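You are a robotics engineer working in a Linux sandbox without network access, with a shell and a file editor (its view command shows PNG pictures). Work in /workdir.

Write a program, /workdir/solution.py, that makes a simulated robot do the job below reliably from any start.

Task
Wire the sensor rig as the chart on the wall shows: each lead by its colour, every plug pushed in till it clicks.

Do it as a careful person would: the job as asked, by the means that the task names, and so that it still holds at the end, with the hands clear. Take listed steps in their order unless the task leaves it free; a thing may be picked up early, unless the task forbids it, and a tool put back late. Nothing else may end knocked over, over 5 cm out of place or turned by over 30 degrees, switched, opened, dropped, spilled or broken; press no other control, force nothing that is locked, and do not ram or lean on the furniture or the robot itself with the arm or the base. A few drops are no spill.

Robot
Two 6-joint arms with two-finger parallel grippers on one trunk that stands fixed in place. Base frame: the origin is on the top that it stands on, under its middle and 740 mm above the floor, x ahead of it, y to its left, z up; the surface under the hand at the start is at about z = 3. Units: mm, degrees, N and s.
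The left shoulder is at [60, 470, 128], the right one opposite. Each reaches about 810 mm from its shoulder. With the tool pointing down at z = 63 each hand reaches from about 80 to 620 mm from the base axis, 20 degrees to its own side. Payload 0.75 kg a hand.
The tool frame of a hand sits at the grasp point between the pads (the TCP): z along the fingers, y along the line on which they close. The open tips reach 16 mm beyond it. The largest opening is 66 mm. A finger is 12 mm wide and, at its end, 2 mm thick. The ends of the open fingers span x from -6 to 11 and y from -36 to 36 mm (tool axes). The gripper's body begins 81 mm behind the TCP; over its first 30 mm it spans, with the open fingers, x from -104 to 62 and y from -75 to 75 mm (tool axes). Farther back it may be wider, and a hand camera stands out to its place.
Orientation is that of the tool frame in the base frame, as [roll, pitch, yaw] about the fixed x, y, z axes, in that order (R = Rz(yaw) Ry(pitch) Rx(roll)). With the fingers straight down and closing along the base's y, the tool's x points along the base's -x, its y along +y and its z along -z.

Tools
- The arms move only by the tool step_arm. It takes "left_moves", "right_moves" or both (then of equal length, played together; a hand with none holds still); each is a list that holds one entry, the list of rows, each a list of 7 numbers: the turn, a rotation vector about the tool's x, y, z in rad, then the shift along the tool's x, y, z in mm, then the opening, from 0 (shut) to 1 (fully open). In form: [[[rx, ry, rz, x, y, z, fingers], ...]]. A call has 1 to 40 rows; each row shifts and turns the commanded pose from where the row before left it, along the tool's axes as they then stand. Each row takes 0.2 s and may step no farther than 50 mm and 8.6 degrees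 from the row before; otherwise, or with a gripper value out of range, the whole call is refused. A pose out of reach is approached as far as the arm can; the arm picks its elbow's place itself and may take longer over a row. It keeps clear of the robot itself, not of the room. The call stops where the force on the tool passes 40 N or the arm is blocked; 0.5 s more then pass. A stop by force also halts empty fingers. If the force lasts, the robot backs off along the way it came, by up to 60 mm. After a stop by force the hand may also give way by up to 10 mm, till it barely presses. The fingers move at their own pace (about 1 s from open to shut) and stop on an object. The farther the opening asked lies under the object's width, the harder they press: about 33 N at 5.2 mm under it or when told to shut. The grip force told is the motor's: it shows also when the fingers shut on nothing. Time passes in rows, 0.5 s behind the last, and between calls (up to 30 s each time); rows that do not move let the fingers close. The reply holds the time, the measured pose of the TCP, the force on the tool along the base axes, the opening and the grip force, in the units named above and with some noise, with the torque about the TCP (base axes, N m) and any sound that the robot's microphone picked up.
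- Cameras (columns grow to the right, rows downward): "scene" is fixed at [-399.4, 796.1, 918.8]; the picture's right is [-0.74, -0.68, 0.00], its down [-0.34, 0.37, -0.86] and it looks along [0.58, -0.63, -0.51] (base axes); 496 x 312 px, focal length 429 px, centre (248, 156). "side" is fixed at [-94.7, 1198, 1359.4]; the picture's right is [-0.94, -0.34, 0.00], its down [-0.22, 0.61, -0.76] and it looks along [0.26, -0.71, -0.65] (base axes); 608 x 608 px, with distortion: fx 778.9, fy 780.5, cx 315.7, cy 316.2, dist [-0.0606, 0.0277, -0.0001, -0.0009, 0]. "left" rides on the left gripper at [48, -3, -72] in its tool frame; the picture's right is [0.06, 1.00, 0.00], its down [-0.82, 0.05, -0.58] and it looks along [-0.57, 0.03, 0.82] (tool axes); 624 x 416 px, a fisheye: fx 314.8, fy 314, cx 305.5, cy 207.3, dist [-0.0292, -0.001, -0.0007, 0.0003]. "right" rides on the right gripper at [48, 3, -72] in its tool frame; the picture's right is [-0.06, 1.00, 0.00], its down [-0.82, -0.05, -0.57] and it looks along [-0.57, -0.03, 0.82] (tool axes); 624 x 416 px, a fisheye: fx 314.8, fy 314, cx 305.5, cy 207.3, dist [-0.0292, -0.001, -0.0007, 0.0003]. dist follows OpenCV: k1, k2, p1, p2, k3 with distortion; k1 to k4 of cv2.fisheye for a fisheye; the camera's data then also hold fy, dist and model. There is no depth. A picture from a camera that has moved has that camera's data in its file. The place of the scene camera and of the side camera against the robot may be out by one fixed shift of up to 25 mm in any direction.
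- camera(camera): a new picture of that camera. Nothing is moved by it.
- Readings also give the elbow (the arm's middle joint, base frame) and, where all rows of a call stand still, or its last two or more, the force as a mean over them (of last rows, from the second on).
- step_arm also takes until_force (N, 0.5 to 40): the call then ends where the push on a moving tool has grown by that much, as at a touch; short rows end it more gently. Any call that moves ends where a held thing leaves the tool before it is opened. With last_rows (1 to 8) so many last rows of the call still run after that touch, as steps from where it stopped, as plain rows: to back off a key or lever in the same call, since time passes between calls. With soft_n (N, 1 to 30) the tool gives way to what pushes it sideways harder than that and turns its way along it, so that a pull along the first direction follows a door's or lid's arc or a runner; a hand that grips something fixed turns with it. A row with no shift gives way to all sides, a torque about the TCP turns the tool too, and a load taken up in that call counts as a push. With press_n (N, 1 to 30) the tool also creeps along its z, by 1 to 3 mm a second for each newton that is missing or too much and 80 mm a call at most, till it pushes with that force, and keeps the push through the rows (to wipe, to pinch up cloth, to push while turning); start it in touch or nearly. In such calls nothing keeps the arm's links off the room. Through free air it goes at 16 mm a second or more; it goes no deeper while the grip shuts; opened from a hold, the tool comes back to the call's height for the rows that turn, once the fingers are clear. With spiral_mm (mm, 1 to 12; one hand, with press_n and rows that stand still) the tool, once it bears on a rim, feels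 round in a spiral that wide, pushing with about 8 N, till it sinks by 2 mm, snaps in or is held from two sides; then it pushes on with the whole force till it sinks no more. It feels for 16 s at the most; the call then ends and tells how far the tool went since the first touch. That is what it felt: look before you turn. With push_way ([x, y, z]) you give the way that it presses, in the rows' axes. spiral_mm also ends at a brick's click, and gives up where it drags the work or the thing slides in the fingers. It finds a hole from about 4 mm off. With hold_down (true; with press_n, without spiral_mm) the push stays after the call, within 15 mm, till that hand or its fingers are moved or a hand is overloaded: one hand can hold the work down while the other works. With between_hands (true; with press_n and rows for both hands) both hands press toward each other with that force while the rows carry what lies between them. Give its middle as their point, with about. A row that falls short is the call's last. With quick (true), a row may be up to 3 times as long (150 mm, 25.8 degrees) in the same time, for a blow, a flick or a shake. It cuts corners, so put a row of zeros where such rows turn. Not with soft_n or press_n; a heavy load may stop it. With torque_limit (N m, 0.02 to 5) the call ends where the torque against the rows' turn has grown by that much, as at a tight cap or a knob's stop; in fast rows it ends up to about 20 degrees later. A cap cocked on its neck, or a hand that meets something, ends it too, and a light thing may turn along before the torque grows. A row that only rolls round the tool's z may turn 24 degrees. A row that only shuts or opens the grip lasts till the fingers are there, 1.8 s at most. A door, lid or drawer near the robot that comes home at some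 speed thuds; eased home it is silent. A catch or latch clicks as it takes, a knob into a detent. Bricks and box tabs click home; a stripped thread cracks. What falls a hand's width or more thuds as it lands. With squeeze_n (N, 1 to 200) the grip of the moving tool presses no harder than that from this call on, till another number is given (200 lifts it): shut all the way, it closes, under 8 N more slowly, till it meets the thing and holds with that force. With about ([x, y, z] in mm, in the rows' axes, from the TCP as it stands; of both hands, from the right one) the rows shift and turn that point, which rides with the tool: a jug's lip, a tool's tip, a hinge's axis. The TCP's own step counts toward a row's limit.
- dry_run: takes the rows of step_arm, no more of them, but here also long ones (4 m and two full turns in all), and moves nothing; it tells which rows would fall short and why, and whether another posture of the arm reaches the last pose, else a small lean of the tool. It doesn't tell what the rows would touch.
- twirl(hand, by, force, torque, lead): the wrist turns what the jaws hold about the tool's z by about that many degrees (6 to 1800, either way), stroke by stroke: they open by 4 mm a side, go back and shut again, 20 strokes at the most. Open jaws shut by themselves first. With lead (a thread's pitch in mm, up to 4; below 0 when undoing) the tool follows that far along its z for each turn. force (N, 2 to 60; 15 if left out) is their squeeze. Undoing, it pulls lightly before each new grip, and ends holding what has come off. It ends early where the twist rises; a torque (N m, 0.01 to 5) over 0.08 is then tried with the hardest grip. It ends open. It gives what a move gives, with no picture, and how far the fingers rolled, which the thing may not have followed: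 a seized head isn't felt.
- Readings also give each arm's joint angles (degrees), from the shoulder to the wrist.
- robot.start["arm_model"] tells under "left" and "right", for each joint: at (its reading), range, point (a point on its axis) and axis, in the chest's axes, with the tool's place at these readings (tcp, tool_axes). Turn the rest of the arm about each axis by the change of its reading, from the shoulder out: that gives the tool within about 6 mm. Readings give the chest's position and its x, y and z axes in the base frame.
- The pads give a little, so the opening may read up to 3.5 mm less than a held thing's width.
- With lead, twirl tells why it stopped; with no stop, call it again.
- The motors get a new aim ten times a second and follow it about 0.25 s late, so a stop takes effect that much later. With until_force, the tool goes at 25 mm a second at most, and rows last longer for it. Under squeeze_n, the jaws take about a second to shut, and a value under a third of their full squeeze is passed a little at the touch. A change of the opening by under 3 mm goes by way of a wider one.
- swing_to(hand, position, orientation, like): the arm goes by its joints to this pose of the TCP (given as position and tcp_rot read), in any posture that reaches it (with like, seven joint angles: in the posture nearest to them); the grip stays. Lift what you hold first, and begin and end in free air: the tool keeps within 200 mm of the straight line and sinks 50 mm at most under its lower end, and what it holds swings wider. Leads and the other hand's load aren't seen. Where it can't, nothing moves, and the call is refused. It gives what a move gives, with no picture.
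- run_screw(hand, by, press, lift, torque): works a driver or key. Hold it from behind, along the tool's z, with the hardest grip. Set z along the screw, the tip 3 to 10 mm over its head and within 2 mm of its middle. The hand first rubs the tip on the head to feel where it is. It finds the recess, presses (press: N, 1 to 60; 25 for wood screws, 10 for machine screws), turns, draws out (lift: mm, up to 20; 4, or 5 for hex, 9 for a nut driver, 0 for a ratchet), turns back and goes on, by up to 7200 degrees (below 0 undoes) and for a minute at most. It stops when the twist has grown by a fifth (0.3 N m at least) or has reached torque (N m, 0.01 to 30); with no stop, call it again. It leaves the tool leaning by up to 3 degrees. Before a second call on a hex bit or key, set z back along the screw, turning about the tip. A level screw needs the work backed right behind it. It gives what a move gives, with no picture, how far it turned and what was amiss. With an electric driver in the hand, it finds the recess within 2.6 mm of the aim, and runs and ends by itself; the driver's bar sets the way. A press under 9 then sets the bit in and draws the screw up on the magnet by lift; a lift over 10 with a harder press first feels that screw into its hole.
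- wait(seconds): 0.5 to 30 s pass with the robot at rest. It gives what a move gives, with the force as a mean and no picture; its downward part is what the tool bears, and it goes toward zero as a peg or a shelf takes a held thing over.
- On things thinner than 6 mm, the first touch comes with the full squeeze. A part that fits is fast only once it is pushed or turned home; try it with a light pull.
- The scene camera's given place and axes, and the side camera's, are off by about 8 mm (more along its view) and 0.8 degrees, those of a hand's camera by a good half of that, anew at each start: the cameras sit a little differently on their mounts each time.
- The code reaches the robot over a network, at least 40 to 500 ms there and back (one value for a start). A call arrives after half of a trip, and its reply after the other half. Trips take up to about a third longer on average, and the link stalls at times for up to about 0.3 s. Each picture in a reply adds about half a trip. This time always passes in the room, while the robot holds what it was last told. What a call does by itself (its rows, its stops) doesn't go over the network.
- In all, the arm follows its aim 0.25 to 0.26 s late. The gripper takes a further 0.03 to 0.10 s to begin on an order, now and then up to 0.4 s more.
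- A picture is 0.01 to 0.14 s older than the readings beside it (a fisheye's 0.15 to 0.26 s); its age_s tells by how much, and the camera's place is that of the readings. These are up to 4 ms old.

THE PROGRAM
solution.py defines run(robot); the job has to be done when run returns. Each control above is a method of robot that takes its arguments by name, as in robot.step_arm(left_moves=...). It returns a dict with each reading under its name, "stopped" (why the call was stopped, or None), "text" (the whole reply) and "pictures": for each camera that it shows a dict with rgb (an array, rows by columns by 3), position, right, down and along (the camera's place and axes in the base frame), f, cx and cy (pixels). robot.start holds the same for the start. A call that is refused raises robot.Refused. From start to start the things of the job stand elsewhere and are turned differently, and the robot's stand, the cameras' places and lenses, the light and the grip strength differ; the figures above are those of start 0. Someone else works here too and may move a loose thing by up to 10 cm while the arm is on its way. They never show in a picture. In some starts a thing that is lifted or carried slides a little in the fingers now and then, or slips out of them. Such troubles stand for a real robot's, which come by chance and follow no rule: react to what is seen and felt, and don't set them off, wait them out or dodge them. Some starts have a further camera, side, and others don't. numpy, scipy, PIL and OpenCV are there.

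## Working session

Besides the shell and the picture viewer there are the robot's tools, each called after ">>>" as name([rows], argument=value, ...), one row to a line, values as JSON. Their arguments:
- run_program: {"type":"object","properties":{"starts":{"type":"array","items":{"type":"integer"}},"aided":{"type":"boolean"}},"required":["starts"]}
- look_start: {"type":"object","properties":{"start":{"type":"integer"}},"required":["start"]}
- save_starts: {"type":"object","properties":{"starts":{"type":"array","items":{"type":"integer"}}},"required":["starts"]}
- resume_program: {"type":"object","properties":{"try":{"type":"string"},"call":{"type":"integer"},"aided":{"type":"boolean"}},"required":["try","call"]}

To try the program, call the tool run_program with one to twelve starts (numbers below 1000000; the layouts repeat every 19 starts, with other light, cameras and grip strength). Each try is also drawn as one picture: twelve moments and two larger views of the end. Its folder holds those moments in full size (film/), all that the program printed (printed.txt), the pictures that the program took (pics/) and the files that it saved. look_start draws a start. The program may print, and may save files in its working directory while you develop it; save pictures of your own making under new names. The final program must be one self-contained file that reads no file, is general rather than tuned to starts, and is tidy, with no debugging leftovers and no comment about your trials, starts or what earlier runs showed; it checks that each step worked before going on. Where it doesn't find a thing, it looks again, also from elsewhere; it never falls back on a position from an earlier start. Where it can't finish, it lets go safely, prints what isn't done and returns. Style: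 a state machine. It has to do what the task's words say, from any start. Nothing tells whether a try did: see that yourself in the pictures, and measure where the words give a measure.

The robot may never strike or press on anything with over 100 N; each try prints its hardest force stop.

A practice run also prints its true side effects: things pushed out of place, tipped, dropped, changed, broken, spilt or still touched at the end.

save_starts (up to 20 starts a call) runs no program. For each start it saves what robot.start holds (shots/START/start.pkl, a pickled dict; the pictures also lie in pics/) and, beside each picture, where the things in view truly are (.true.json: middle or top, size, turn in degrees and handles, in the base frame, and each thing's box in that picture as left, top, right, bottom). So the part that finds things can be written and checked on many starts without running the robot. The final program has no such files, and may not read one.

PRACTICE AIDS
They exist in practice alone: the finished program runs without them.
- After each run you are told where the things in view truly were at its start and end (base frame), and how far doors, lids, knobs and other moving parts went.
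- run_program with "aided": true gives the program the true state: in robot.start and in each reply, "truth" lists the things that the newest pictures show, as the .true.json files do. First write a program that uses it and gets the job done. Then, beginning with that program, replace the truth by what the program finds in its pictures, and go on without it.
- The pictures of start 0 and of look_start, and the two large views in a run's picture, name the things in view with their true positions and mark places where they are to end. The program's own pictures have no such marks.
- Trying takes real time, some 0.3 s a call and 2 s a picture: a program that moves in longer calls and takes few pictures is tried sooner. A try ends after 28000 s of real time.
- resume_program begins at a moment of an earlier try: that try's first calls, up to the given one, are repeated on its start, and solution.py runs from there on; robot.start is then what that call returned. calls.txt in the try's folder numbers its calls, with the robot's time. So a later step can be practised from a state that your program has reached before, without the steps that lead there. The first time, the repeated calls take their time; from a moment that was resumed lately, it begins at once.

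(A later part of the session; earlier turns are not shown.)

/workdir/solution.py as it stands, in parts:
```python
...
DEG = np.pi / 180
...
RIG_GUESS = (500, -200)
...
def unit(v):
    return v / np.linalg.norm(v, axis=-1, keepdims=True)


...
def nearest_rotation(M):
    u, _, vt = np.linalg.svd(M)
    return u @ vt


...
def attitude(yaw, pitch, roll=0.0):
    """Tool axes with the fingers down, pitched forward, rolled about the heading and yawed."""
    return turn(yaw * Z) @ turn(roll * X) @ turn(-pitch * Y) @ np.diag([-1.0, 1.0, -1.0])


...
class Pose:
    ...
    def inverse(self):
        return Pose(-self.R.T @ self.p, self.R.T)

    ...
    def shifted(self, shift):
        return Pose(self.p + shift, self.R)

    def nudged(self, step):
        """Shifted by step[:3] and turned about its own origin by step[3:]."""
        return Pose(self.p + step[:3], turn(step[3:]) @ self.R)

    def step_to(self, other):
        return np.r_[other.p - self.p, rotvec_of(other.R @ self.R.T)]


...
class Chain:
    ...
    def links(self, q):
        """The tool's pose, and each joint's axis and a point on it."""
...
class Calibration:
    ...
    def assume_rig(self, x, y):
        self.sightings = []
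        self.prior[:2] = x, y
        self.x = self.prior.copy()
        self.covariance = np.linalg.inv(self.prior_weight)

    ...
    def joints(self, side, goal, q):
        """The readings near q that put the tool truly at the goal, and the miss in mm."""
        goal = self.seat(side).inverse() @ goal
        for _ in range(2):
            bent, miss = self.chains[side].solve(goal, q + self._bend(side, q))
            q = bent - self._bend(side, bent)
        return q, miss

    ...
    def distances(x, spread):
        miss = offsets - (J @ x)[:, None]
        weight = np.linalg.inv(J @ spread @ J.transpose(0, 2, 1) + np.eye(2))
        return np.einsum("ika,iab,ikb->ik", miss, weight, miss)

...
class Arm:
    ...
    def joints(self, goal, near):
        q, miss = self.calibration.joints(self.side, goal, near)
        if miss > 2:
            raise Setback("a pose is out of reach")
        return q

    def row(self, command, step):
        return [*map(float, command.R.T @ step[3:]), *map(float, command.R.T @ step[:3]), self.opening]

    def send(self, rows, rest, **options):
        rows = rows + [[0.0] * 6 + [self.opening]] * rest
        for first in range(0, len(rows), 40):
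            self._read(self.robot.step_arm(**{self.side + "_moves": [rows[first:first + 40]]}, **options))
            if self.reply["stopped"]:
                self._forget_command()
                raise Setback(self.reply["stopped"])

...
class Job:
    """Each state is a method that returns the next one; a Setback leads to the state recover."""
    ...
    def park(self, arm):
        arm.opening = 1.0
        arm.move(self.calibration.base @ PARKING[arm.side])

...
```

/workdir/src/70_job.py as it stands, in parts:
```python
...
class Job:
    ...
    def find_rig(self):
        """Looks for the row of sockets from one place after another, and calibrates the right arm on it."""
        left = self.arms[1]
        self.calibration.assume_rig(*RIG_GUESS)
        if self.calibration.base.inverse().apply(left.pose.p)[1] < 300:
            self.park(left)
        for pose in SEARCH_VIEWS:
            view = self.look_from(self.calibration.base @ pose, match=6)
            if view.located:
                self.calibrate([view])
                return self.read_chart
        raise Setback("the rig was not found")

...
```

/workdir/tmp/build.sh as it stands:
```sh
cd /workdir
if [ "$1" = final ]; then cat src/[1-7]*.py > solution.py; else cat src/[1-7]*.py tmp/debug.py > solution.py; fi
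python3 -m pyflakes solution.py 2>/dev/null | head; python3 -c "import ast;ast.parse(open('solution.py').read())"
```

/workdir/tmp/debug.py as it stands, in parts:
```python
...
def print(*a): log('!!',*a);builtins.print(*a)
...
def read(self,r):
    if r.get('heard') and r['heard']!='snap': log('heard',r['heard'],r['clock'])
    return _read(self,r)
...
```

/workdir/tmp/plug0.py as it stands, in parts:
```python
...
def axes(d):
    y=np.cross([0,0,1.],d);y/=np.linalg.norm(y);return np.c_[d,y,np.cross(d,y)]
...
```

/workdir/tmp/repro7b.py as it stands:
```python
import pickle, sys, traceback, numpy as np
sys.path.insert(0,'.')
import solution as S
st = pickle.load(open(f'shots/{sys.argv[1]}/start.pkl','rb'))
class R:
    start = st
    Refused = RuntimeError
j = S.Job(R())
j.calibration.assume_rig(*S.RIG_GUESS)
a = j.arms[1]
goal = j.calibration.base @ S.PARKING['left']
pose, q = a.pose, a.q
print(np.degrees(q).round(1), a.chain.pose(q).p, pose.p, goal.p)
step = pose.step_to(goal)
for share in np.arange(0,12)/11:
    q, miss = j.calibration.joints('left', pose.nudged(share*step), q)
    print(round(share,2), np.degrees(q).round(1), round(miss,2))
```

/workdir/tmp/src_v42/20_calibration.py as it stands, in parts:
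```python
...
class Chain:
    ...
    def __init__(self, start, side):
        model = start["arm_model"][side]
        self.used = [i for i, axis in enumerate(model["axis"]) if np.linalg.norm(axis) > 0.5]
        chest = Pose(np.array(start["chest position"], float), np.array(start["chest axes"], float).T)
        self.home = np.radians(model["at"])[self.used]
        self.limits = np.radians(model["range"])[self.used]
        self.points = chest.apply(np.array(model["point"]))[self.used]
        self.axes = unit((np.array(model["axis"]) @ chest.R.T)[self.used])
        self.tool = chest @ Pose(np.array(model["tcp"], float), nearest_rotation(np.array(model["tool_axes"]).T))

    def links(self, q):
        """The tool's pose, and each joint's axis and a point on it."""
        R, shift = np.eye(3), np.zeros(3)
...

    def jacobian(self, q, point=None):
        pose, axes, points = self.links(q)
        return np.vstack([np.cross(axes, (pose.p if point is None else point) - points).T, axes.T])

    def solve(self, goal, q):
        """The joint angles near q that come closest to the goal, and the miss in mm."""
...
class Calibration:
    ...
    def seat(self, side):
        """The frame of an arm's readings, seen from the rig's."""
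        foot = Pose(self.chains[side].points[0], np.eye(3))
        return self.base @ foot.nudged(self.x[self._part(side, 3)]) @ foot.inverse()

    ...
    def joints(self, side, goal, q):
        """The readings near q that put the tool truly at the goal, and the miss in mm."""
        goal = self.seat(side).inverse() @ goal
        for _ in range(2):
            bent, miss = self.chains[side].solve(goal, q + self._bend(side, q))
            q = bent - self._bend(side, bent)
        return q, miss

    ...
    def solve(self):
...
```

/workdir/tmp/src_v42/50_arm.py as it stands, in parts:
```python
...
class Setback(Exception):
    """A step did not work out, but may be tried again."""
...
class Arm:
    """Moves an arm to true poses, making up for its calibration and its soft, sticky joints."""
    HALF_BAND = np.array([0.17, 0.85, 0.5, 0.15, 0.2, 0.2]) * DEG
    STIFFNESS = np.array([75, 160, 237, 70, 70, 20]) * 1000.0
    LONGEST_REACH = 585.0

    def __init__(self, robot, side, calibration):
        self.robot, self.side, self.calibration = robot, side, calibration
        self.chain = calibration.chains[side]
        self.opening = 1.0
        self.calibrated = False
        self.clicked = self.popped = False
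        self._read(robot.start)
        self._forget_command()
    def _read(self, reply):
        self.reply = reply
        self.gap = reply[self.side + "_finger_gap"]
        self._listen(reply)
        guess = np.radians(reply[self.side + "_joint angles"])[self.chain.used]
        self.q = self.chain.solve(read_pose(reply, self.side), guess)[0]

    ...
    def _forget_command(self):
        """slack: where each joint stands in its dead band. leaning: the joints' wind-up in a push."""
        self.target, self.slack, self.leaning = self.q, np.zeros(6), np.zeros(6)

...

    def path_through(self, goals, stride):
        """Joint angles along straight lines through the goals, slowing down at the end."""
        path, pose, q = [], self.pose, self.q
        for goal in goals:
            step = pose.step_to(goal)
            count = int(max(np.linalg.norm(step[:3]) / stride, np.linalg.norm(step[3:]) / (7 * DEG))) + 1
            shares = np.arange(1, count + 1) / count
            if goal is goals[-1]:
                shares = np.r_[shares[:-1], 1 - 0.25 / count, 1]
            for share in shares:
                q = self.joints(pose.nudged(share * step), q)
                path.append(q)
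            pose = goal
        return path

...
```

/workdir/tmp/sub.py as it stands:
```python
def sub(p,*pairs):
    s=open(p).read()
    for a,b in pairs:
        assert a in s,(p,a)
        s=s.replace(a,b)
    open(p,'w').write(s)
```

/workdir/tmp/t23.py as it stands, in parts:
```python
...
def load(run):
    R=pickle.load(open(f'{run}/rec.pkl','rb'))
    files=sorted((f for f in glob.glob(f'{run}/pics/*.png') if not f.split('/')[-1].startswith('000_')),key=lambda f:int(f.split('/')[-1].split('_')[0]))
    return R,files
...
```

```bash
cd /workdir && cat > tmp/starts.py <<'E'
import pickle, os, numpy as np
rows=[]
for s in os.listdir('shots'):
    st = pickle.load(open(f'shots/{s}/start.pkl','rb'))
    rows.append((int(s),st))
print(len(rows))
R=np.array([st['right_position'] for s,st in rows]); print('right', R.min(0), R.max(0))
J=np.array([st['right_joint angles'] for s,st in rows]); print('rj', J.min(0), J.max(0))
L=np.array([st['left_position'] for s,st in rows]); 
print('left home', L[L[:,1]>300].min(0), L[L[:,1]>300].max(0), (L[:,1]>300).sum())
for s,st in sorted([r for r in rows if r[1]['left_position'][1]<300],key=lambda r:r[1]['left_joint angles'][3])[:14]:
    print(s,s%19,np.round(st['left_position']).astype(int),np.round(st['left_joint angles'],1), np.round(st['left_tcp_rot'],1))
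print({tuple(sorted(st['pictures'])) for s,st in rows})
E
python3 tmp/starts.py; grep -n "\.home\|\.solve(\|\.joints(" src/*.py | grep -v linalg
```

```text
106
right [ 240.9 -482.8  226.8] [ 395.3 -301.3  336.3]
rj [ -2.5 -28.1   0.   79.9  -0.2  89.6  -2.5] [ 36.2  -2.9   0.  115.4   0.2 110.9  35.9]
left home [393.8 468.5 201.7] [396.2 471.4 282.5] 72
600007 6 [288 -18 190] [6.500e+01 5.480e+01 0.000e+00 8.000e+00 1.000e-01 1.195e+02 6.460e+01] [178.   -1.  179.6]
700002 4 [287 -15 202] [6.490e+01 5.020e+01 0.000e+00 1.480e+01 1.000e-01 1.164e+02 6.440e+01] [178.8  -0.6 179.5]
730014 15 [287 -15 202] [ 64.9  49.6   0.   15.9   0.  115.9  64.3] [178.7  -0.6 179.4]
710010 18 [287 -15 202] [6.490e+01 4.930e+01 0.000e+00 1.640e+01 1.000e-01 1.156e+02 6.440e+01] [178.8  -0.6 179.5]
16 16 [287 -14 202] [ 64.9  49.2   0.   16.5   0.  115.6  64.4] [178.8  -0.6 179.6]
720012 7 [287 -14 201] [6.490e+01 4.890e+01 0.000e+00 1.740e+01 1.000e-01 1.151e+02 6.440e+01] [178.8  -0.6 179.6]
700009 11 [287 -14 202] [6.490e+01 4.850e+01 0.000e+00 1.810e+01 1.000e-01 1.147e+02 6.430e+01] [178.9  -0.6 179.5]
17 17 [287 -14 201] [6.480e+01 4.820e+01 0.000e+00 1.870e+01 1.000e-01 1.146e+02 6.430e+01] [178.7  -0.6 179.6]
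710012 1 [288 -14 204] [6.480e+01 4.780e+01 0.000e+00 1.890e+01 1.000e-01 1.141e+02 6.430e+01] [179.2  -0.4 179.5]
730008 9 [287 -13 201] [6.480e+01 4.730e+01 0.000e+00 2.050e+01 1.000e-01 1.137e+02 6.420e+01] [178.7  -0.7 179.4]
700012 14 [287 -12 202] [ 64.8  46.3   0.   22.4   0.  112.7  64.2] [178.7  -0.6 179.5]
25 6 [287 -11 202] [6.470e+01 4.530e+01 0.000e+00 2.420e+01 1.000e-01 1.118e+02 6.420e+01] [178.9  -0.6 179.6]
720007 2 [287 -10 202] [6.470e+01 4.480e+01 0.000e+00 2.510e+01 1.000e-01 1.114e+02 6.410e+01] [178.8  -0.6 179.4]
700006 8 [287 -10 202] [6.470e+01 4.480e+01 0.000e+00 2.520e+01 1.000e-01 1.114e+02 6.420e+01] [178.7  -0.7 179.6]
{('left', 'right', 'scene', 'side')}
src/20_calibration.py:10:        self.home = np.radians(model["at"])[self.used]
src/20_calibration.py:20:        for j, joint in enumerate(turn(self.axes * (q - self.home)[:, None])):
src/20_calibration.py:117:            bent, miss = self.chains[side].solve(goal, q + self._bend(side, q))
src/20_calibration.py:148:        self.solve()
src/20_calibration.py:155:        self.solve()
src/50_arm.py:36:        self.q = self.chain.solve(read_pose(reply, self.side), guess)[0]
src/50_arm.py:62:        q, miss = self.calibration.joints(self.side, goal, self.chain.home)
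src/50_arm.py:70:        q, miss = self.calibration.joints(self.side, goal, near)
src/50_arm.py:96:                q = self.joints(pose.nudged(share * step), q)
src/50_arm.py:120:        self.target = self.joints(goal, self.q)
src/50_arm.py:147:        self.q = self.chain.solve(view.reported @ calibration.mounts[self.side].inverse(), self.q)[0]
```

```bash
cd /workdir && cat > tmp/seed.py <<'E'
import pickle, sys, numpy as np
sys.path.insert(0,'.')
import solution as S
from solution import *
rng=np.random.default_rng(0)
def strain(a, goal, seed):
    q, miss = a.calibration.joints(a.side, goal, seed)
    points = a.chain.links(q)[2]
    reach = np.linalg.norm(points[4] - points[1])
    if miss > 1 or reach > a.LONGEST_REACH: return np.inf
    return max(0, reach - a.LONGEST_REACH + 25) / 25 + max(0, 15 - abs(q[4]) / DEG) / 4
for s in (0,4,16,700002,600007):
    st = pickle.load(open(f'shots/{s}/start.pkl','rb'))
    class R: start=st; Refused=RuntimeError
    j=S.Job(R()); j.calibration.assume_rig(*RIG_GUESS)
    for a in j.arms:
        c=a.chain
        up, fore = c.points[2]-c.points[1], c.points[4]-c.points[2]
        straight = c.home[2]-np.arctan2(np.cross(up,fore)@c.axes[2], up@fore)
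        n=d1=d2=0
        for k in range(250):
            y = rng.uniform(100,330) if a.side=='left' else rng.uniform(-280,280)
            goal=Pose(np.array([rng.uniform(-280,-10),y,rng.uniform(10,230)]), attitude(rng.uniform(-50,50)*DEG, rng.uniform(-5,45)*DEG, rng.uniform(-20,20)*DEG))
            s1=strain(a,goal,c.home); s2=strain(a,goal,np.radians([0,0,90,0,90,0]))
            n+=np.isfinite(s2); d1+= np.isfinite(s2) and not np.isfinite(s1); d2+= np.isfinite(s1) and not np.isfinite(s2)
        print(s,a.side,'straight',round(straight/DEG,1),'reachable',n,'only neutral',d1,'only home',d2)
E
python3 tmp/seed.py
```

```text
0 right straight 11.2 reachable 222 only neutral 0 only home 0
0 left straight 11.2 reachable 156 only neutral 0 only home 0
4 right straight 11.2 reachable 217 only neutral 0 only home 0
4 left straight 11.2 reachable 156 only neutral 0 only home 0
16 right straight 11.2 reachable 206 only neutral 0 only home 0
16 left straight 11.2 reachable 170 only neutral 1 only home 0
700002 right straight 11.2 reachable 219 only neutral 0 only home 0
700002 left straight 11.2 reachable 158 only neutral 0 only home 0
600007 right straight 11.2 reachable 221 only neutral 0 only home 0
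600007 left straight 11.2 reachable 165 only neutral 165 only home 0
```

```bash
cd /workdir && python3 - <<'E'
exec(open('tmp/sub.py').read())
sub('src/20_calibration.py',
('''        self.tool = chest @ Pose(np.array(model["tcp"], float), nearest_rotation(np.array(model["tool_axes"]).T))
''','''        self.tool = chest @ Pose(np.array(model["tcp"], float), nearest_rotation(np.array(model["tool_axes"]).T))
        upper_arm, forearm = self.points[2] - self.points[1], self.points[4] - self.points[2]
        self.straight_elbow = self.home[2] - np.arctan2(np.cross(upper_arm, forearm) @ self.axes[2], upper_arm @ forearm)
'''),
('''        """The readings near q that put the tool truly at the goal, and the miss in mm."""
        goal = self.seat(side).inverse() @ goal
''','''        """The readings near q that put the tool truly at the goal with the elbow up, and the miss in mm."""
        goal, q = self.seat(side).inverse() @ goal, q.copy()
        q[2] = max(q[2], self.chains[side].straight_elbow + 10 * DEG)
'''))
sub('src/50_arm.py',
('''    LONGEST_REACH = 585.0
''','''    EASY_POSTURE = np.array([0, 0, 90, 0, 90, 0]) * DEG
    LONGEST_REACH = 585.0
'''),
('self.calibration.joints(self.side, goal, self.chain.home)','self.calibration.joints(self.side, goal, self.EASY_POSTURE)'))
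E
bash tmp/build.sh final; cat >> solution.py <<'E'


def run(robot):
    job = Job(robot)
    job.calibration.assume_rig(*RIG_GUESS)
    left = job.arms[1]
    print(np.degrees(left.q).round(1))
    try:
        job.park(left)
    except Setback as e:
        print("setback", e)
    print(left.reply["text"])
E
python3 tmp/repro7b.py 600007
```

```text
[6.490e+01 5.530e+01 7.000e+00 1.000e-01 1.199e+02 6.450e+01] [287.70205392 -17.70438789 189.90231954] [-212.29794608  182.29561211  189.90231954] [-200.  560.  260.]
0.0 [6.490e+01 5.110e+01 1.540e+01 1.000e-01 1.157e+02 6.450e+01] 0.01
0.09 [ 63.2  34.8  44.5   0.  102.7  62.8] 0.01
0.18 [61.3 26.3 57.7 -0.  97.9 60.8] 0.0
0.27 [59.  19.2 67.5 -0.1 94.9 58.7] 0.0
0.36 [56.5 13.  75.4 -0.1 93.  56.2] 0.0
0.45 [53.6  7.3 82.  -0.2 91.9 53.3] 0.0
0.55 [50.3  2.  87.6 -0.2 91.4 50.1] 0.01
0.64 [46.5 -2.9 92.2 -0.2 91.5 46.3] 0.01
0.73 [42.1 -7.3 95.9 -0.2 92.  41.9] 0.01
0.82 [ 37.  -11.4  98.9  -0.2  92.9  36.9] 0.01
0.91 [ 3.12e+01 -1.49e+01  1.01e+02 -1.00e-01  9.41e+01  3.11e+01] 0.0
1.0 [ 24.6 -17.7 102.4   0.   95.4  24.5] 0.0
```

>>> run_program(starts=[600007,700002])

```text
start 600007: the program ran to its end; ended at 4 s after 1 calls; force stops 0; side effects: none; picture: runs/049_start600007/film.png
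truly, at the start (base frame, mm): yellow lead middle [168.0, -228.0, 6.0]; yellow plug middle [288.0, -186.0, 11.0], turned -90.0 degrees; yellow plug middle [288.0, -269.0, 11.0], turned -90.0 degrees; blue lead middle [288.0, -15.0, 6.0]; blue plug middle [412.0, -37.0, 11.0], turned -120.0 degrees; blue plug middle [371.0, -110.0, 11.0], turned -120.0 degrees; orange lead middle [285.0, -323.0, 7.0]; orange plug middle [401.0, -272.0, 11.0], turned -85.0 degrees; orange plug middle [408.0, -356.0, 11.0], turned -85.0 degrees; green lead middle [240.0, -265.0, 7.0]; green plug middle [361.0, -226.0, 11.0], turned -92.0 degrees; green plug middle [358.0, -311.0, 11.0], turned -92.0 degrees; small oiler middle [210.0, 180.0, 59.0], turned -90.0 degrees; marking blue tin middle [210.0, 255.0, 16.0], turned -90.0 degrees; red caddy middle [400.0, 290.0, 15.0], turned -90.0 degrees; orange oilstone middle [200.0, 338.0, 13.0], turned 0.0 degrees
truly, at the end (base frame, mm): yellow lead middle [168.0, -228.0, 6.0]; yellow plug middle [288.0, -186.0, 11.0], turned -90.0 degrees; yellow plug middle [288.0, -269.0, 11.0], turned -90.0 degrees; blue lead middle [288.0, -15.0, 6.0]; blue plug middle [412.0, -37.0, 11.0], turned -120.0 degrees; blue plug middle [371.0, -110.0, 11.0], turned -120.0 degrees; orange lead middle [285.0, -323.0, 7.0]; orange plug middle [401.0, -272.0, 11.0], turned -85.0 degrees; orange plug middle [408.0, -356.0, 11.0], turned -85.0 degrees; green lead middle [240.0, -265.0, 7.0]; green plug middle [361.0, -226.0, 11.0], turned -92.0 degrees; green plug middle [358.0, -311.0, 11.0], turned -92.0 degrees; small oiler middle [210.0, 180.0, 59.0], turned -90.0 degrees; red caddy middle [400.0, 290.0, 15.0], turned -90.0 degrees; marking blue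 tin middle [210.0, 255.0, 16.0], turned -90.0 degrees; orange oilstone middle [200.0, 338.0, 13.0], turned 0.0 degrees
[6.490e+01 5.530e+01 7.000e+00 1.000e-01 1.199e+02 6.450e+01]
setback stopped in row 14 (left hand): the arm was blocked; the commanded pose is now the measured one
clock: 4.3
left_position: [409.1, 101.9, 265.6]
left_tcp_rot: [-178.6, 1.3, -179.7]
left_wrist_force: [3.8, -3.8, 1.8]
left_mean force: [0.2, -0.82, -4.06]
left_ft_torque: [-0.06, 0.0, -0.03]
left_finger_gap: 66.0
left_grip_force: 0.0
left_joint angles: [46.5, 49.4, 0.0, 1.9, 0.0, 126.8, 46.7]
left_elbow: [241.4, 279.6, 275.7]
right_position: [320.1, -389.0, 306.5]
right_tcp_rot: [-179.6, -0.9, -180.0]
right_wrist_force: [0.9, -1.2, 0.2]
right_mean force: [0.23, -0.24, 0.09]
right_ft_torque: [0.09, 0.11, 0.04]
right_finger_gap: 65.9
right_grip_force: 0.0
right_joint angles: [17.4, -14.1, 0.0, 90.0, -0.1, 105.0, 17.3]
right_elbow: [44.3, -476.3, 433.9]
left joints allow a turn about the tool's z of: [0.0, 0.0]
chest position: [-0.1, -0.1, 128.1]
chest axes: [[1.0, 0.0, 0.0], [0.0, 1.0, 0.0], [0.0, 0.0, 1.0]]
stops so far: 1
stopped in row 14 (left hand): the arm was blocked; the commanded pose is now the measured one

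start 700002: the program ran to its end; ended at 4 s after 1 calls; force stops 0; side effects: none; picture: runs/049_start700002/film.png
truly, at the start (base frame, mm): yellow lead middle [265.0, -129.0, 6.0]; yellow plug middle [383.0, -83.0, 11.0], turned -88.0 degrees; yellow plug middle [386.0, -167.0, 11.0], turned -88.0 degrees; blue lead middle [243.0, 8.0, 6.0]; blue plug middle [365.0, 42.0, 11.0], turned -93.0 degrees; blue plug middle [360.0, -41.0, 11.0], turned -93.0 degrees; orange lead middle [271.0, -353.0, 6.0]; orange plug middle [397.0, -366.0, 11.0], turned -115.0 degrees; orange plug middle [361.0, -442.0, 11.0], turned -115.0 degrees; green lead middle [214.0, -228.0, 6.0]; green plug middle [341.0, -228.0, 11.0], turned -110.0 degrees; green plug middle [313.0, -307.0, 11.0], turned -110.0 degrees; small oiler middle [210.0, 180.0, 59.0], turned -90.0 degrees; marking blue tin middle [210.0, 255.0, 16.0], turned -90.0 degrees; red caddy middle [400.0, 290.0, 15.0], turned -90.0 degrees; orange oilstone middle [200.0, 338.0, 13.0], turned 0.0 degrees
truly, at the end (base frame, mm): yellow lead middle [265.0, -129.0, 6.0]; yellow plug middle [383.0, -83.0, 11.0], turned -88.0 degrees; yellow plug middle [386.0, -167.0, 11.0], turned -88.0 degrees; blue lead middle [243.0, 8.0, 6.0]; blue plug middle [365.0, 42.0, 11.0], turned -93.0 degrees; blue plug middle [360.0, -41.0, 11.0], turned -93.0 degrees; orange lead middle [271.0, -353.0, 6.0]; orange plug middle [397.0, -366.0, 11.0], turned -115.0 degrees; orange plug middle [361.0, -442.0, 11.0], turned -115.0 degrees; green lead middle [214.0, -228.0, 6.0]; green plug middle [341.0, -228.0, 11.0], turned -110.0 degrees; green plug middle [313.0, -307.0, 11.0], turned -110.0 degrees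; black loupe middle [210.0, 410.0, 20.0], turned -90.0 degrees; orange oilstone middle [200.0, 338.0, 13.0], turned 0.0 degrees; red caddy middle [400.0, 290.0, 15.0], turned -90.0 degrees; marking blue tin middle [210.0, 255.0, 16.0], turned -90.0 degrees
[6.490e+01 5.130e+01 1.250e+01 1.000e-01 1.175e+02 6.440e+01]
clock: 3.6
left_position: [297.6, 362.9, 260.7]
left_tcp_rot: [-178.8, 0.0, 180.0]
left_wrist_force: [4.1, -2.7, 3.7]
left_mean force: [4.62, -2.84, 3.16]
left_ft_torque: [0.02, -0.1, 0.11]
left_finger_gap: 66.2
left_grip_force: 0.1
left_joint angles: [23.5, -18.6, 0.0, 103.1, 1.1, 95.2, 23.5]
left_elbow: [25.0, 487.4, 432.1]
right_position: [299.3, -437.8, 286.5]
right_tcp_rot: [-179.8, -0.8, -179.9]
right_wrist_force: [-0.4, 0.2, -1.0]
right_mean force: [0.18, 0.3, -0.72]
right_ft_torque: [0.0, -0.08, -0.04]
right_finger_gap: 66.2
right_grip_force: 0.1
right_joint angles: [7.7, -20.6, 0.0, 99.8, -0.1, 101.7, 7.6]
right_elbow: [12.3, -474.1, 430.2]
left joints allow a turn about the tool's z of: [190.0, -150.0]
chest position: [0.2, 0.1, 127.9]
chest axes: [[1.0, 0.0, 0.0], [0.0, 1.0, 0.0], [0.0, 0.0, 1.0]]
```

```bash
cd /workdir && python3 - <<'E'
exec(open('tmp/sub.py').read())
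sub('src/20_calibration.py',
('''        upper_arm, forearm = self.points[2] - self.points[1], self.points[4] - self.points[2]
        self.straight_elbow = self.home[2] - np.arctan2(np.cross(upper_arm, forearm) @ self.axes[2], upper_arm @ forearm)
''',''),
('''    def jacobian(self, q, point=None):
''','''    def elbow_bend(self, q):
        """The angle between upper arm and forearm; below zero where the elbow is stretched beyond straight."""
        _, axes, points = self.links(q)
        upper_arm, forearm = points[2] - points[1], points[4] - points[2]
        return np.arctan2(np.cross(upper_arm, forearm) @ axes[2], upper_arm @ forearm)

    def jacobian(self, q, point=None):
'''),
('''        """The readings near q that put the tool truly at the goal with the elbow up, and the miss in mm."""
        goal, q = self.seat(side).inverse() @ goal, q.copy()
        q[2] = max(q[2], self.chains[side].straight_elbow + 10 * DEG)
''','''        """The readings near q that put the tool truly at the goal, and the miss in mm."""
        goal = self.seat(side).inverse() @ goal
'''))
sub('src/50_arm.py',
('''    def path_through(self, goals, stride):
''','''    def bend_elbow(self):
        """Swings a fully stretched arm some way in by its joints, since rows cannot bend an elbow past straight."""
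        for distance in (40, 70, 100):
            if self.chain.elbow_bend(self.q) > 5 * DEG:
                return
            pose, like = self.chain.pose(self.q), np.zeros(7)
            goal = pose.shifted(distance * unit((self.chain.points[0] - pose.p) * (X + Y)) + 20 * Z)
            like[self.chain.used] = self.chain.solve(goal, self.EASY_POSTURE)[0] / DEG
            angles = Rotation.from_matrix(goal.R).as_euler("xyz", degrees=True)
            with contextlib.suppress(self.robot.Refused):
                self._read(self.robot.swing_to(hand=self.side, position=goal.p.tolist(), orientation=angles.tolist(),
                                               like=like.tolist()))
                self._forget_command()
        raise Setback(f"the {self.side} arm was slow to bend its elbow")

    def path_through(self, goals, stride):
'''))
E
python3 - <<'E'
exec(open('/workdir/tmp/sub.py').read())
import os; os.chdir('/workdir')
sub('src/50_arm.py',
('''        for distance in (40, 70, 100):
            if self.chain.elbow_bend(self.q) > 5 * DEG:
                return
            pose, like = self.chain.pose(self.q), np.zeros(7)
            goal = pose.shifted(distance * unit((self.chain.points[0] - pose.p) * (X + Y)) + 20 * Z)
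''','''        distances = [100, 70, 40]
        while self.chain.elbow_bend(self.q) < 5 * DEG:
            if not distances:
                raise Setback(f"the {self.side} arm's elbow stays straight")
            pose, like = self.chain.pose(self.q), np.zeros(7)
            goal = pose.shifted(distances.pop() * unit((self.chain.points[0] - pose.p) * (X + Y)) + 20 * Z)
'''),
('''        raise Setback(f"the {self.side} arm was slow to bend its elbow")
''',''))
sub('src/70_job.py',
('''        self.calibration.assume_rig(*RIG_GUESS)
''','''        self.calibration.assume_rig(*RIG_GUESS)
        for arm in self.arms:
            arm.bend_elbow()
'''))
E
bash tmp/build.sh final; cat >> solution.py <<'E'


def run(robot):
    job = Job(robot)
    job.calibration.assume_rig(*RIG_GUESS)
    left = job.arms[1]
    print(np.degrees(left.q).round(1).tolist(), left.chain.elbow_bend(left.q) / DEG)
    try:
        left.bend_elbow()
        print([left.reply[k] for k in ("clock", "stopped", "left_position", "left_joint angles", "left_finger_gap")])
        job.park(left)
    except Setback as e:
        print("setback", e)
    print([left.reply[k] for k in ("clock", "stopped", "left_position", "left_joint angles")])
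E
diff tmp/sol_v42.py solution.py
```

```text
317a318,323
>     def elbow_bend(self, q):
>         """The angle between upper arm and forearm; below zero where the elbow is stretched beyond straight."""
>         _, axes, points = self.links(q)
>         upper_arm, forearm = points[2] - points[1], points[4] - points[2]
>         return np.arctan2(np.cross(upper_arm, forearm) @ axes[2], upper_arm @ forearm)
> 
1089a1096
>     EASY_POSTURE = np.array([0, 0, 90, 0, 90, 0]) * DEG
1132c1139
<         q, miss = self.calibration.joints(self.side, goal, self.chain.home)
---
>         q, miss = self.calibration.joints(self.side, goal, self.EASY_POSTURE)
1155a1163,1177
>     def bend_elbow(self):
>         """Swings a fully stretched arm some way in by its joints, since rows cannot bend an elbow past straight."""
>         distances = [100, 70, 40]
>         while self.chain.elbow_bend(self.q) < 5 * DEG:
>             if not distances:
>                 raise Setback(f"the {self.side} arm's elbow stays straight")
>             pose, like = self.chain.pose(self.q), np.zeros(7)
>             goal = pose.shifted(distances.pop() * unit((self.chain.points[0] - pose.p) * (X + Y)) + 20 * Z)
>             like[self.chain.used] = self.chain.solve(goal, self.EASY_POSTURE)[0] / DEG
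>             angles = Rotation.from_matrix(goal.R).as_euler("xyz", degrees=True)
>             with contextlib.suppress(self.robot.Refused):
>                 self._read(self.robot.swing_to(hand=self.side, position=goal.p.tolist(), orientation=angles.tolist(),
>                                                like=like.tolist()))
>                 self._forget_command()
> 
1747a1770,1771
>         for arm in self.arms:
>             arm.bend_elbow()
2022a2047,2060
> 
> 
> def run(robot):
>     job = Job(robot)
>     job.calibration.assume_rig(*RIG_GUESS)
>     left = job.arms[1]
>     print(np.degrees(left.q).round(1).tolist(), left.chain.elbow_bend(left.q) / DEG)
>     try:
>         left.bend_elbow()
>         print([left.reply[k] for k in ("clock", "stopped", "left_position", "left_joint angles", "left_finger_gap")])
>         job.park(left)
>     except Setback as e:
>         print("setback", e)
>     print([left.reply[k] for k in ("clock", "stopped", "left_position", "left_joint angles")])
```

>>> run_program(starts=[600007,700002])

```text
start 600007: the program ran to its end; ended at 4 s after 3 calls; force stops 0; side effects: none; picture: runs/050_start600007/film.png
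truly, at the start (base frame, mm): yellow lead middle [168.0, -228.0, 6.0]; yellow plug middle [288.0, -186.0, 11.0], turned -90.0 degrees; yellow plug middle [288.0, -269.0, 11.0], turned -90.0 degrees; blue lead middle [288.0, -15.0, 6.0]; blue plug middle [412.0, -37.0, 11.0], turned -120.0 degrees; blue plug middle [371.0, -110.0, 11.0], turned -120.0 degrees; orange lead middle [285.0, -323.0, 7.0]; orange plug middle [401.0, -272.0, 11.0], turned -85.0 degrees; orange plug middle [408.0, -356.0, 11.0], turned -85.0 degrees; green lead middle [240.0, -265.0, 7.0]; green plug middle [361.0, -226.0, 11.0], turned -92.0 degrees; green plug middle [358.0, -311.0, 11.0], turned -92.0 degrees; small oiler middle [210.0, 180.0, 59.0], turned -90.0 degrees; marking blue tin middle [210.0, 255.0, 16.0], turned -90.0 degrees; red caddy middle [400.0, 290.0, 15.0], turned -90.0 degrees; orange oilstone middle [200.0, 338.0, 13.0], turned 0.0 degrees
truly, at the end (base frame, mm): yellow lead middle [168.0, -228.0, 6.0]; yellow plug middle [288.0, -186.0, 11.0], turned -90.0 degrees; yellow plug middle [288.0, -269.0, 11.0], turned -90.0 degrees; blue lead middle [288.0, -15.0, 6.0]; blue plug middle [412.0, -37.0, 11.0], turned -120.0 degrees; blue plug middle [371.0, -110.0, 11.0], turned -120.0 degrees; orange lead middle [285.0, -323.0, 7.0]; orange plug middle [401.0, -272.0, 11.0], turned -85.0 degrees; orange plug middle [408.0, -356.0, 11.0], turned -85.0 degrees; green lead middle [240.0, -265.0, 7.0]; green plug middle [361.0, -226.0, 11.0], turned -92.0 degrees; green plug middle [358.0, -311.0, 11.0], turned -92.0 degrees; small oiler middle [210.0, 180.0, 59.0], turned -90.0 degrees; marking blue tin middle [210.0, 255.0, 16.0], turned -90.0 degrees; red caddy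 middle [400.0, 290.0, 15.0], turned -90.0 degrees; orange oilstone middle [200.0, 338.0, 13.0], turned 0.0 degrees
[64.9, 55.3, 7.0, 0.1, 119.9, 64.5] -4.16931786360578
setback the left arm's elbow stays straight
[3.6, None, [279.5, -1.7, 204.7], [65.0, 56.2, 0.0, 2.0, 0.3, 126.8, 64.6]]

start 700002: the program ran to its end; ended at 5 s after 2 calls; force stops 0; side effects: none; picture: runs/050_start700002/film.png
truly, at the start (base frame, mm): yellow lead middle [265.0, -129.0, 6.0]; yellow plug middle [383.0, -83.0, 11.0], turned -88.0 degrees; yellow plug middle [386.0, -167.0, 11.0], turned -88.0 degrees; blue lead middle [243.0, 8.0, 6.0]; blue plug middle [365.0, 42.0, 11.0], turned -93.0 degrees; blue plug middle [360.0, -41.0, 11.0], turned -93.0 degrees; orange lead middle [271.0, -353.0, 6.0]; orange plug middle [397.0, -366.0, 11.0], turned -115.0 degrees; orange plug middle [361.0, -442.0, 11.0], turned -115.0 degrees; green lead middle [214.0, -228.0, 6.0]; green plug middle [341.0, -228.0, 11.0], turned -110.0 degrees; green plug middle [313.0, -307.0, 11.0], turned -110.0 degrees; small oiler middle [210.0, 180.0, 59.0], turned -90.0 degrees; marking blue tin middle [210.0, 255.0, 16.0], turned -90.0 degrees; red caddy middle [400.0, 290.0, 15.0], turned -90.0 degrees; orange oilstone middle [200.0, 338.0, 13.0], turned 0.0 degrees
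truly, at the end (base frame, mm): yellow lead middle [265.0, -129.0, 6.0]; yellow plug middle [383.0, -83.0, 11.0], turned -88.0 degrees; yellow plug middle [386.0, -167.0, 11.0], turned -88.0 degrees; blue lead middle [243.0, 8.0, 6.0]; blue plug middle [365.0, 42.0, 11.0], turned -93.0 degrees; blue plug middle [360.0, -41.0, 11.0], turned -93.0 degrees; orange lead middle [271.0, -353.0, 6.0]; orange plug middle [397.0, -366.0, 11.0], turned -115.0 degrees; orange plug middle [361.0, -442.0, 11.0], turned -115.0 degrees; green lead middle [214.0, -228.0, 6.0]; green plug middle [341.0, -228.0, 11.0], turned -110.0 degrees; green plug middle [313.0, -307.0, 11.0], turned -110.0 degrees; black loupe middle [210.0, 410.0, 20.0], turned -90.0 degrees; orange oilstone middle [200.0, 338.0, 13.0], turned 0.0 degrees; red caddy middle [400.0, 290.0, 15.0], turned -90.0 degrees; marking blue tin middle [210.0, 255.0, 16.0], turned -90.0 degrees
[64.9, 51.3, 12.5, 0.1, 117.5, 64.4] 1.3210630615384362
[1.4, None, [271.2, 19.0, 204.5], [64.9, 33.5, 0.0, 45.2, 0.1, 104.6, 64.5], 66.2]
[4.6, None, [296.8, 363.5, 264.7], [23.2, -19.0, 0.0, 102.6, 1.3, 95.6, 23.2]]
```

```bash
cd /workdir && cat runs/050_start600007/calls.txt; bash tmp/build.sh final; cat >> solution.py <<'E'


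def run(robot):
    job = Job(robot)
    job.calibration.assume_rig(*RIG_GUESS)
    arm = job.arms[1]
    for distance, up in ((100, 40), (200, 60), (300, 70)):
        if arm.chain.elbow_bend(arm.q) > 5 * DEG:
            break
        pose, like = arm.chain.pose(arm.q), np.zeros(7)
        goal = pose.shifted(distance * unit((arm.chain.points[0] - pose.p) * (X + Y)) + up * Z)
        like[arm.chain.used] = arm.chain.solve(goal, arm.EASY_POSTURE)[0] / DEG
        angles = Rotation.from_matrix(goal.R).as_euler("xyz", degrees=True)
        print("goal", goal.p.round(1).tolist(), angles.round(1).tolist(), like.round(1).tolist())
        try:
            arm._read(robot.swing_to(hand=arm.side, position=goal.p.tolist(), orientation=angles.tolist(), like=like.tolist()))
            print([l for l in arm.reply["text"].splitlines() if not l.startswith(("right", "chest"))])
        except robot.Refused as e:
            print("refused", e)
E
```

```text
1 1.5 s swing_to
2 2.6 s swing_to
3 3.6 s swing_to
```

>>> run_program(starts=[600007])

```text
start 600007: the program ran to its end; ended at 4 s after 3 calls; force stops 0; side effects: none; picture: runs/051_start600007/film.png
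truly, at the start (base frame, mm): yellow lead middle [168.0, -228.0, 6.0]; yellow plug middle [288.0, -186.0, 11.0], turned -90.0 degrees; yellow plug middle [288.0, -269.0, 11.0], turned -90.0 degrees; blue lead middle [288.0, -15.0, 6.0]; blue plug middle [412.0, -37.0, 11.0], turned -120.0 degrees; blue plug middle [371.0, -110.0, 11.0], turned -120.0 degrees; orange lead middle [285.0, -323.0, 7.0]; orange plug middle [401.0, -272.0, 11.0], turned -85.0 degrees; orange plug middle [408.0, -356.0, 11.0], turned -85.0 degrees; green lead middle [240.0, -265.0, 7.0]; green plug middle [361.0, -226.0, 11.0], turned -92.0 degrees; green plug middle [358.0, -311.0, 11.0], turned -92.0 degrees; small oiler middle [210.0, 180.0, 59.0], turned -90.0 degrees; marking blue tin middle [210.0, 255.0, 16.0], turned -90.0 degrees; red caddy middle [400.0, 290.0, 15.0], turned -90.0 degrees; orange oilstone middle [200.0, 338.0, 13.0], turned 0.0 degrees
truly, at the end (base frame, mm): yellow lead middle [168.0, -228.0, 6.0]; yellow plug middle [288.0, -186.0, 11.0], turned -90.0 degrees; yellow plug middle [288.0, -269.0, 11.0], turned -90.0 degrees; blue lead middle [288.0, -15.0, 6.0]; blue plug middle [412.0, -37.0, 11.0], turned -120.0 degrees; blue plug middle [371.0, -110.0, 11.0], turned -120.0 degrees; orange lead middle [285.0, -323.0, 7.0]; orange plug middle [401.0, -272.0, 11.0], turned -85.0 degrees; orange plug middle [408.0, -356.0, 11.0], turned -85.0 degrees; green lead middle [240.0, -265.0, 7.0]; green plug middle [361.0, -226.0, 11.0], turned -92.0 degrees; green plug middle [358.0, -311.0, 11.0], turned -92.0 degrees; small oiler middle [210.0, 180.0, 59.0], turned -90.0 degrees; marking blue tin middle [210.0, 255.0, 16.0], turned -90.0 degrees; red caddy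 middle [400.0, 290.0, 15.0], turned -90.0 degrees; orange oilstone middle [200.0, 338.0, 13.0], turned 0.0 degrees
goal [245.3, 72.9, 229.9] [178.0, -1.0, 179.6] [64.9, 17.7, 0.0, 65.8, 0.1, 98.7, 64.5]
['clock: 1.9', 'left_position: [278.8, 0.5, 217.7]', 'left_tcp_rot: [176.9, -1.5, 179.6]', 'left_wrist_force: [3.3, -6.5, 2.3]', 'left_ft_torque: [-0.1, 0.0, -0.05]', 'left_finger_gap: 66.0', 'left_grip_force: 0.0', 'left_joint angles: [65.0, 54.7, 0.0, 2.0, 0.0, 126.8, 64.5]', 'left_elbow: [177.4, 216.7, 252.2]']
goal [195.5, 179.1, 276.0] [177.4, -1.3, 179.6] [65.0, -4.8, 0.0, 86.4, 0.1, 101.3, 64.5]
['clock: 3.2', 'left_position: [278.8, 0.5, 217.8]', 'left_tcp_rot: [176.9, -1.5, 179.6]', 'left_wrist_force: [2.8, -5.6, 5.4]', 'left_ft_torque: [-0.03, -0.01, -0.02]', 'left_finger_gap: 66.0', 'left_grip_force: 0.1', 'left_joint angles: [65.0, 54.7, 0.0, 2.0, 0.0, 126.8, 64.5]', 'left_elbow: [177.4, 216.7, 252.2]']
goal [153.1, 269.8, 286.5] [177.4, -1.2, 179.6] [65.0, -23.2, 0.0, 101.9, 0.1, 104.2, 64.5]
['clock: 4.3', 'left_position: [278.8, 0.4, 217.9]', 'left_tcp_rot: [176.9, -1.5, 179.6]', 'left_wrist_force: [2.9, -4.9, 3.6]', 'left_ft_torque: [-0.08, -0.01, -0.03]', 'left_finger_gap: 66.0', 'left_grip_force: 0.0', 'left_joint angles: [65.0, 54.7, 0.0, 1.9, 0.0, 126.8, 64.5]', 'left_elbow: [177.4, 216.7, 252.2]']
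```

```bash
cd /workdir && bash tmp/build.sh final; cat >> solution.py <<'E'


def through(arm, postures):
    rows, q = [], arm.q
    command = arm.chain.pose(q)
    for posture in postures:
        count = int(np.abs(posture - q).max() / (4 * DEG)) + 1
        for share in np.arange(1, count + 1) / count:
            step = command.step_to(arm.chain.pose(q + share * (posture - q)))
            rows.append(arm.row(command, step))
            command = command.nudged(step)
        q = posture
    try:
        arm.send(rows, 2)
    except Setback as e:
        print("setback", e)
    print("  want", np.degrees(q).round(1).tolist(), "got", arm.reply["left_joint angles"], arm.reply["left_position"])


def unlock(arm):
    bend = arm.chain.elbow_bend(arm.q)
    fold = np.array([0, -0.5, 1, 0, -0.5, 0])
    first = arm.q - bend * fold
    second = first.copy()
    second[4] = arm.chain.limits[4, 1] + 8 * DEG
    through(arm, [first, second, second + 40 * DEG * fold])


def lock(arm, posture):
    fold = np.array([0, -0.5, 1, 0, -0.5, 0])
    first = posture - arm.chain.elbow_bend(posture) * fold
    second = first.copy()
    second[4] -= 20 * DEG
    through(arm, [first, second, second - 12 * DEG * fold])


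def run(robot):
    job = Job(robot)
    job.calibration.assume_rig(*RIG_GUESS)
    arm = job.arms[1]
    start = arm.q.copy()
    start[1] -= 3 * DEG
    for n in range(3):
        print("unlock"); unlock(arm)
        print("lock"); lock(arm, start)
    print("unlock"); unlock(arm)
E
```

```text
(no output)
```

>>> run_program(starts=[600007])

```text
start 600007: the program ran to its end; ended at 22 s after 7 calls; force stops 0; side effects: none; picture: runs/052_start600007/film.png
truly, at the start (base frame, mm): yellow lead middle [168.0, -228.0, 6.0]; yellow plug middle [288.0, -186.0, 11.0], turned -90.0 degrees; yellow plug middle [288.0, -269.0, 11.0], turned -90.0 degrees; blue lead middle [288.0, -15.0, 6.0]; blue plug middle [412.0, -37.0, 11.0], turned -120.0 degrees; blue plug middle [371.0, -110.0, 11.0], turned -120.0 degrees; orange lead middle [285.0, -323.0, 7.0]; orange plug middle [401.0, -272.0, 11.0], turned -85.0 degrees; orange plug middle [408.0, -356.0, 11.0], turned -85.0 degrees; green lead middle [240.0, -265.0, 7.0]; green plug middle [361.0, -226.0, 11.0], turned -92.0 degrees; green plug middle [358.0, -311.0, 11.0], turned -92.0 degrees; small oiler middle [210.0, 180.0, 59.0], turned -90.0 degrees; marking blue tin middle [210.0, 255.0, 16.0], turned -90.0 degrees; red caddy middle [400.0, 290.0, 15.0], turned -90.0 degrees; orange oilstone middle [200.0, 338.0, 13.0], turned 0.0 degrees
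truly, at the end (base frame, mm): yellow lead middle [168.0, -228.0, 6.0]; yellow plug middle [288.0, -186.0, 11.0], turned -90.0 degrees; yellow plug middle [288.0, -269.0, 11.0], turned -90.0 degrees; blue lead middle [288.0, -15.0, 6.0]; blue plug middle [412.0, -37.0, 11.0], turned -120.0 degrees; blue plug middle [371.0, -110.0, 11.0], turned -120.0 degrees; orange lead middle [285.0, -323.0, 7.0]; orange plug middle [401.0, -272.0, 11.0], turned -85.0 degrees; orange plug middle [408.0, -356.0, 11.0], turned -85.0 degrees; green lead middle [240.0, -265.0, 7.0]; green plug middle [361.0, -226.0, 11.0], turned -92.0 degrees; green plug middle [358.0, -311.0, 11.0], turned -92.0 degrees; small oiler middle [210.0, 180.0, 59.0], turned -90.0 degrees; marking blue tin middle [210.0, 255.0, 16.0], turned -90.0 degrees; red caddy middle [400.0, 290.0, 15.0], turned -90.0 degrees; orange oilstone middle [200.0, 338.0, 13.0], turned 0.0 degrees
unlock
  want [64.9, 33.2, 51.2, 0.1, 114.0, 64.5] got [65.0, 49.8, 0.0, 19.9, -0.1, 126.1, 64.6] [269.4, 21.9, 187.8]
lock
  want [64.9, 56.2, -0.8, 0.1, 103.9, 64.5] got [65.0, 53.5, 0.0, 2.1, 0.5, 103.2, 64.5] [311.0, -71.0, 242.1]
unlock
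  want [64.9, 28.9, 51.2, 0.5, 114.0, 64.5] got [65.0, 53.4, 0.0, 2.0, 0.3, 126.0, 64.5] [278.6, 0.1, 229.3]
lock
  want [64.9, 56.2, -0.8, 0.1, 103.9, 64.5] got [64.9, 54.6, 0.0, 2.1, 0.0, 102.7, 64.6] [314.1, -73.7, 230.9]
unlock
  want [64.9, 30.1, 51.2, 0.0, 114.0, 64.5] got [64.9, 44.9, 0.0, 23.3, 0.1, 125.7, 64.6] [265.0, 31.3, 216.3]
lock
  want [64.9, 56.2, -0.8, 0.1, 103.9, 64.5] got [64.9, 54.0, 0.0, 2.1, 0.1, 102.5, 64.6] [313.8, -73.5, 237.2]
unlock
  want [64.9, 29.5, 51.2, 0.2, 114.0, 64.6] got [64.9, 44.4, 0.0, 24.5, 0.1, 125.2, 64.6] [264.8, 31.9, 215.5]
```

```bash
cd /workdir && bash tmp/build.sh final; cat >> solution.py <<'E'


def through(arm, postures, rest=2, say=True):
    rows, q = [], arm.q
    command = arm.chain.pose(q)
    for posture in postures:
        count = int(np.abs(posture - q).max() / (4 * DEG)) + 1
        for share in np.arange(1, count + 1) / count:
            step = command.step_to(arm.chain.pose(q + share * (posture - q)))
            rows.append(arm.row(command, step))
            command = command.nudged(step)
        q = posture
    try:
        arm.send(rows, rest)
    except Setback as e:
        print("setback", e)
    if say:
        print("  want", np.degrees(q[[1, 2, 4]]).round().tolist(), "got", np.array(arm.reply["left_joint angles"])[[1, 3, 5]].tolist(), np.round(arm.reply["left_position"]).tolist())


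FOLD = np.array([0, -0.5, 1, 0, -0.5, 0])


def lock(arm, posture):
    first = posture - arm.chain.elbow_bend(posture) * FOLD
    second = first.copy()
    second[4] -= 20 * DEG
    through(arm, [first, second, second - 12 * DEG * FOLD])


def run(robot):
    job = Job(robot)
    job.calibration.assume_rig(*RIG_GUESS)
    arm = job.arms[1]
    start = arm.q.copy()
    start[1] -= 3 * DEG
    for over, bend in ((8, 0), (16, 0), (8, 0), (25, 0), (12, 12), (20, 20)):
        print("over", over, bend)
        for n in range(3):
            second = arm.q + (bend * DEG - arm.chain.elbow_bend(arm.q)) * FOLD
            second[4] = arm.chain.limits[4, 1] + over * DEG
            through(arm, [second], 6)
        lock(arm, start)
E
```

```text
(no output)
```

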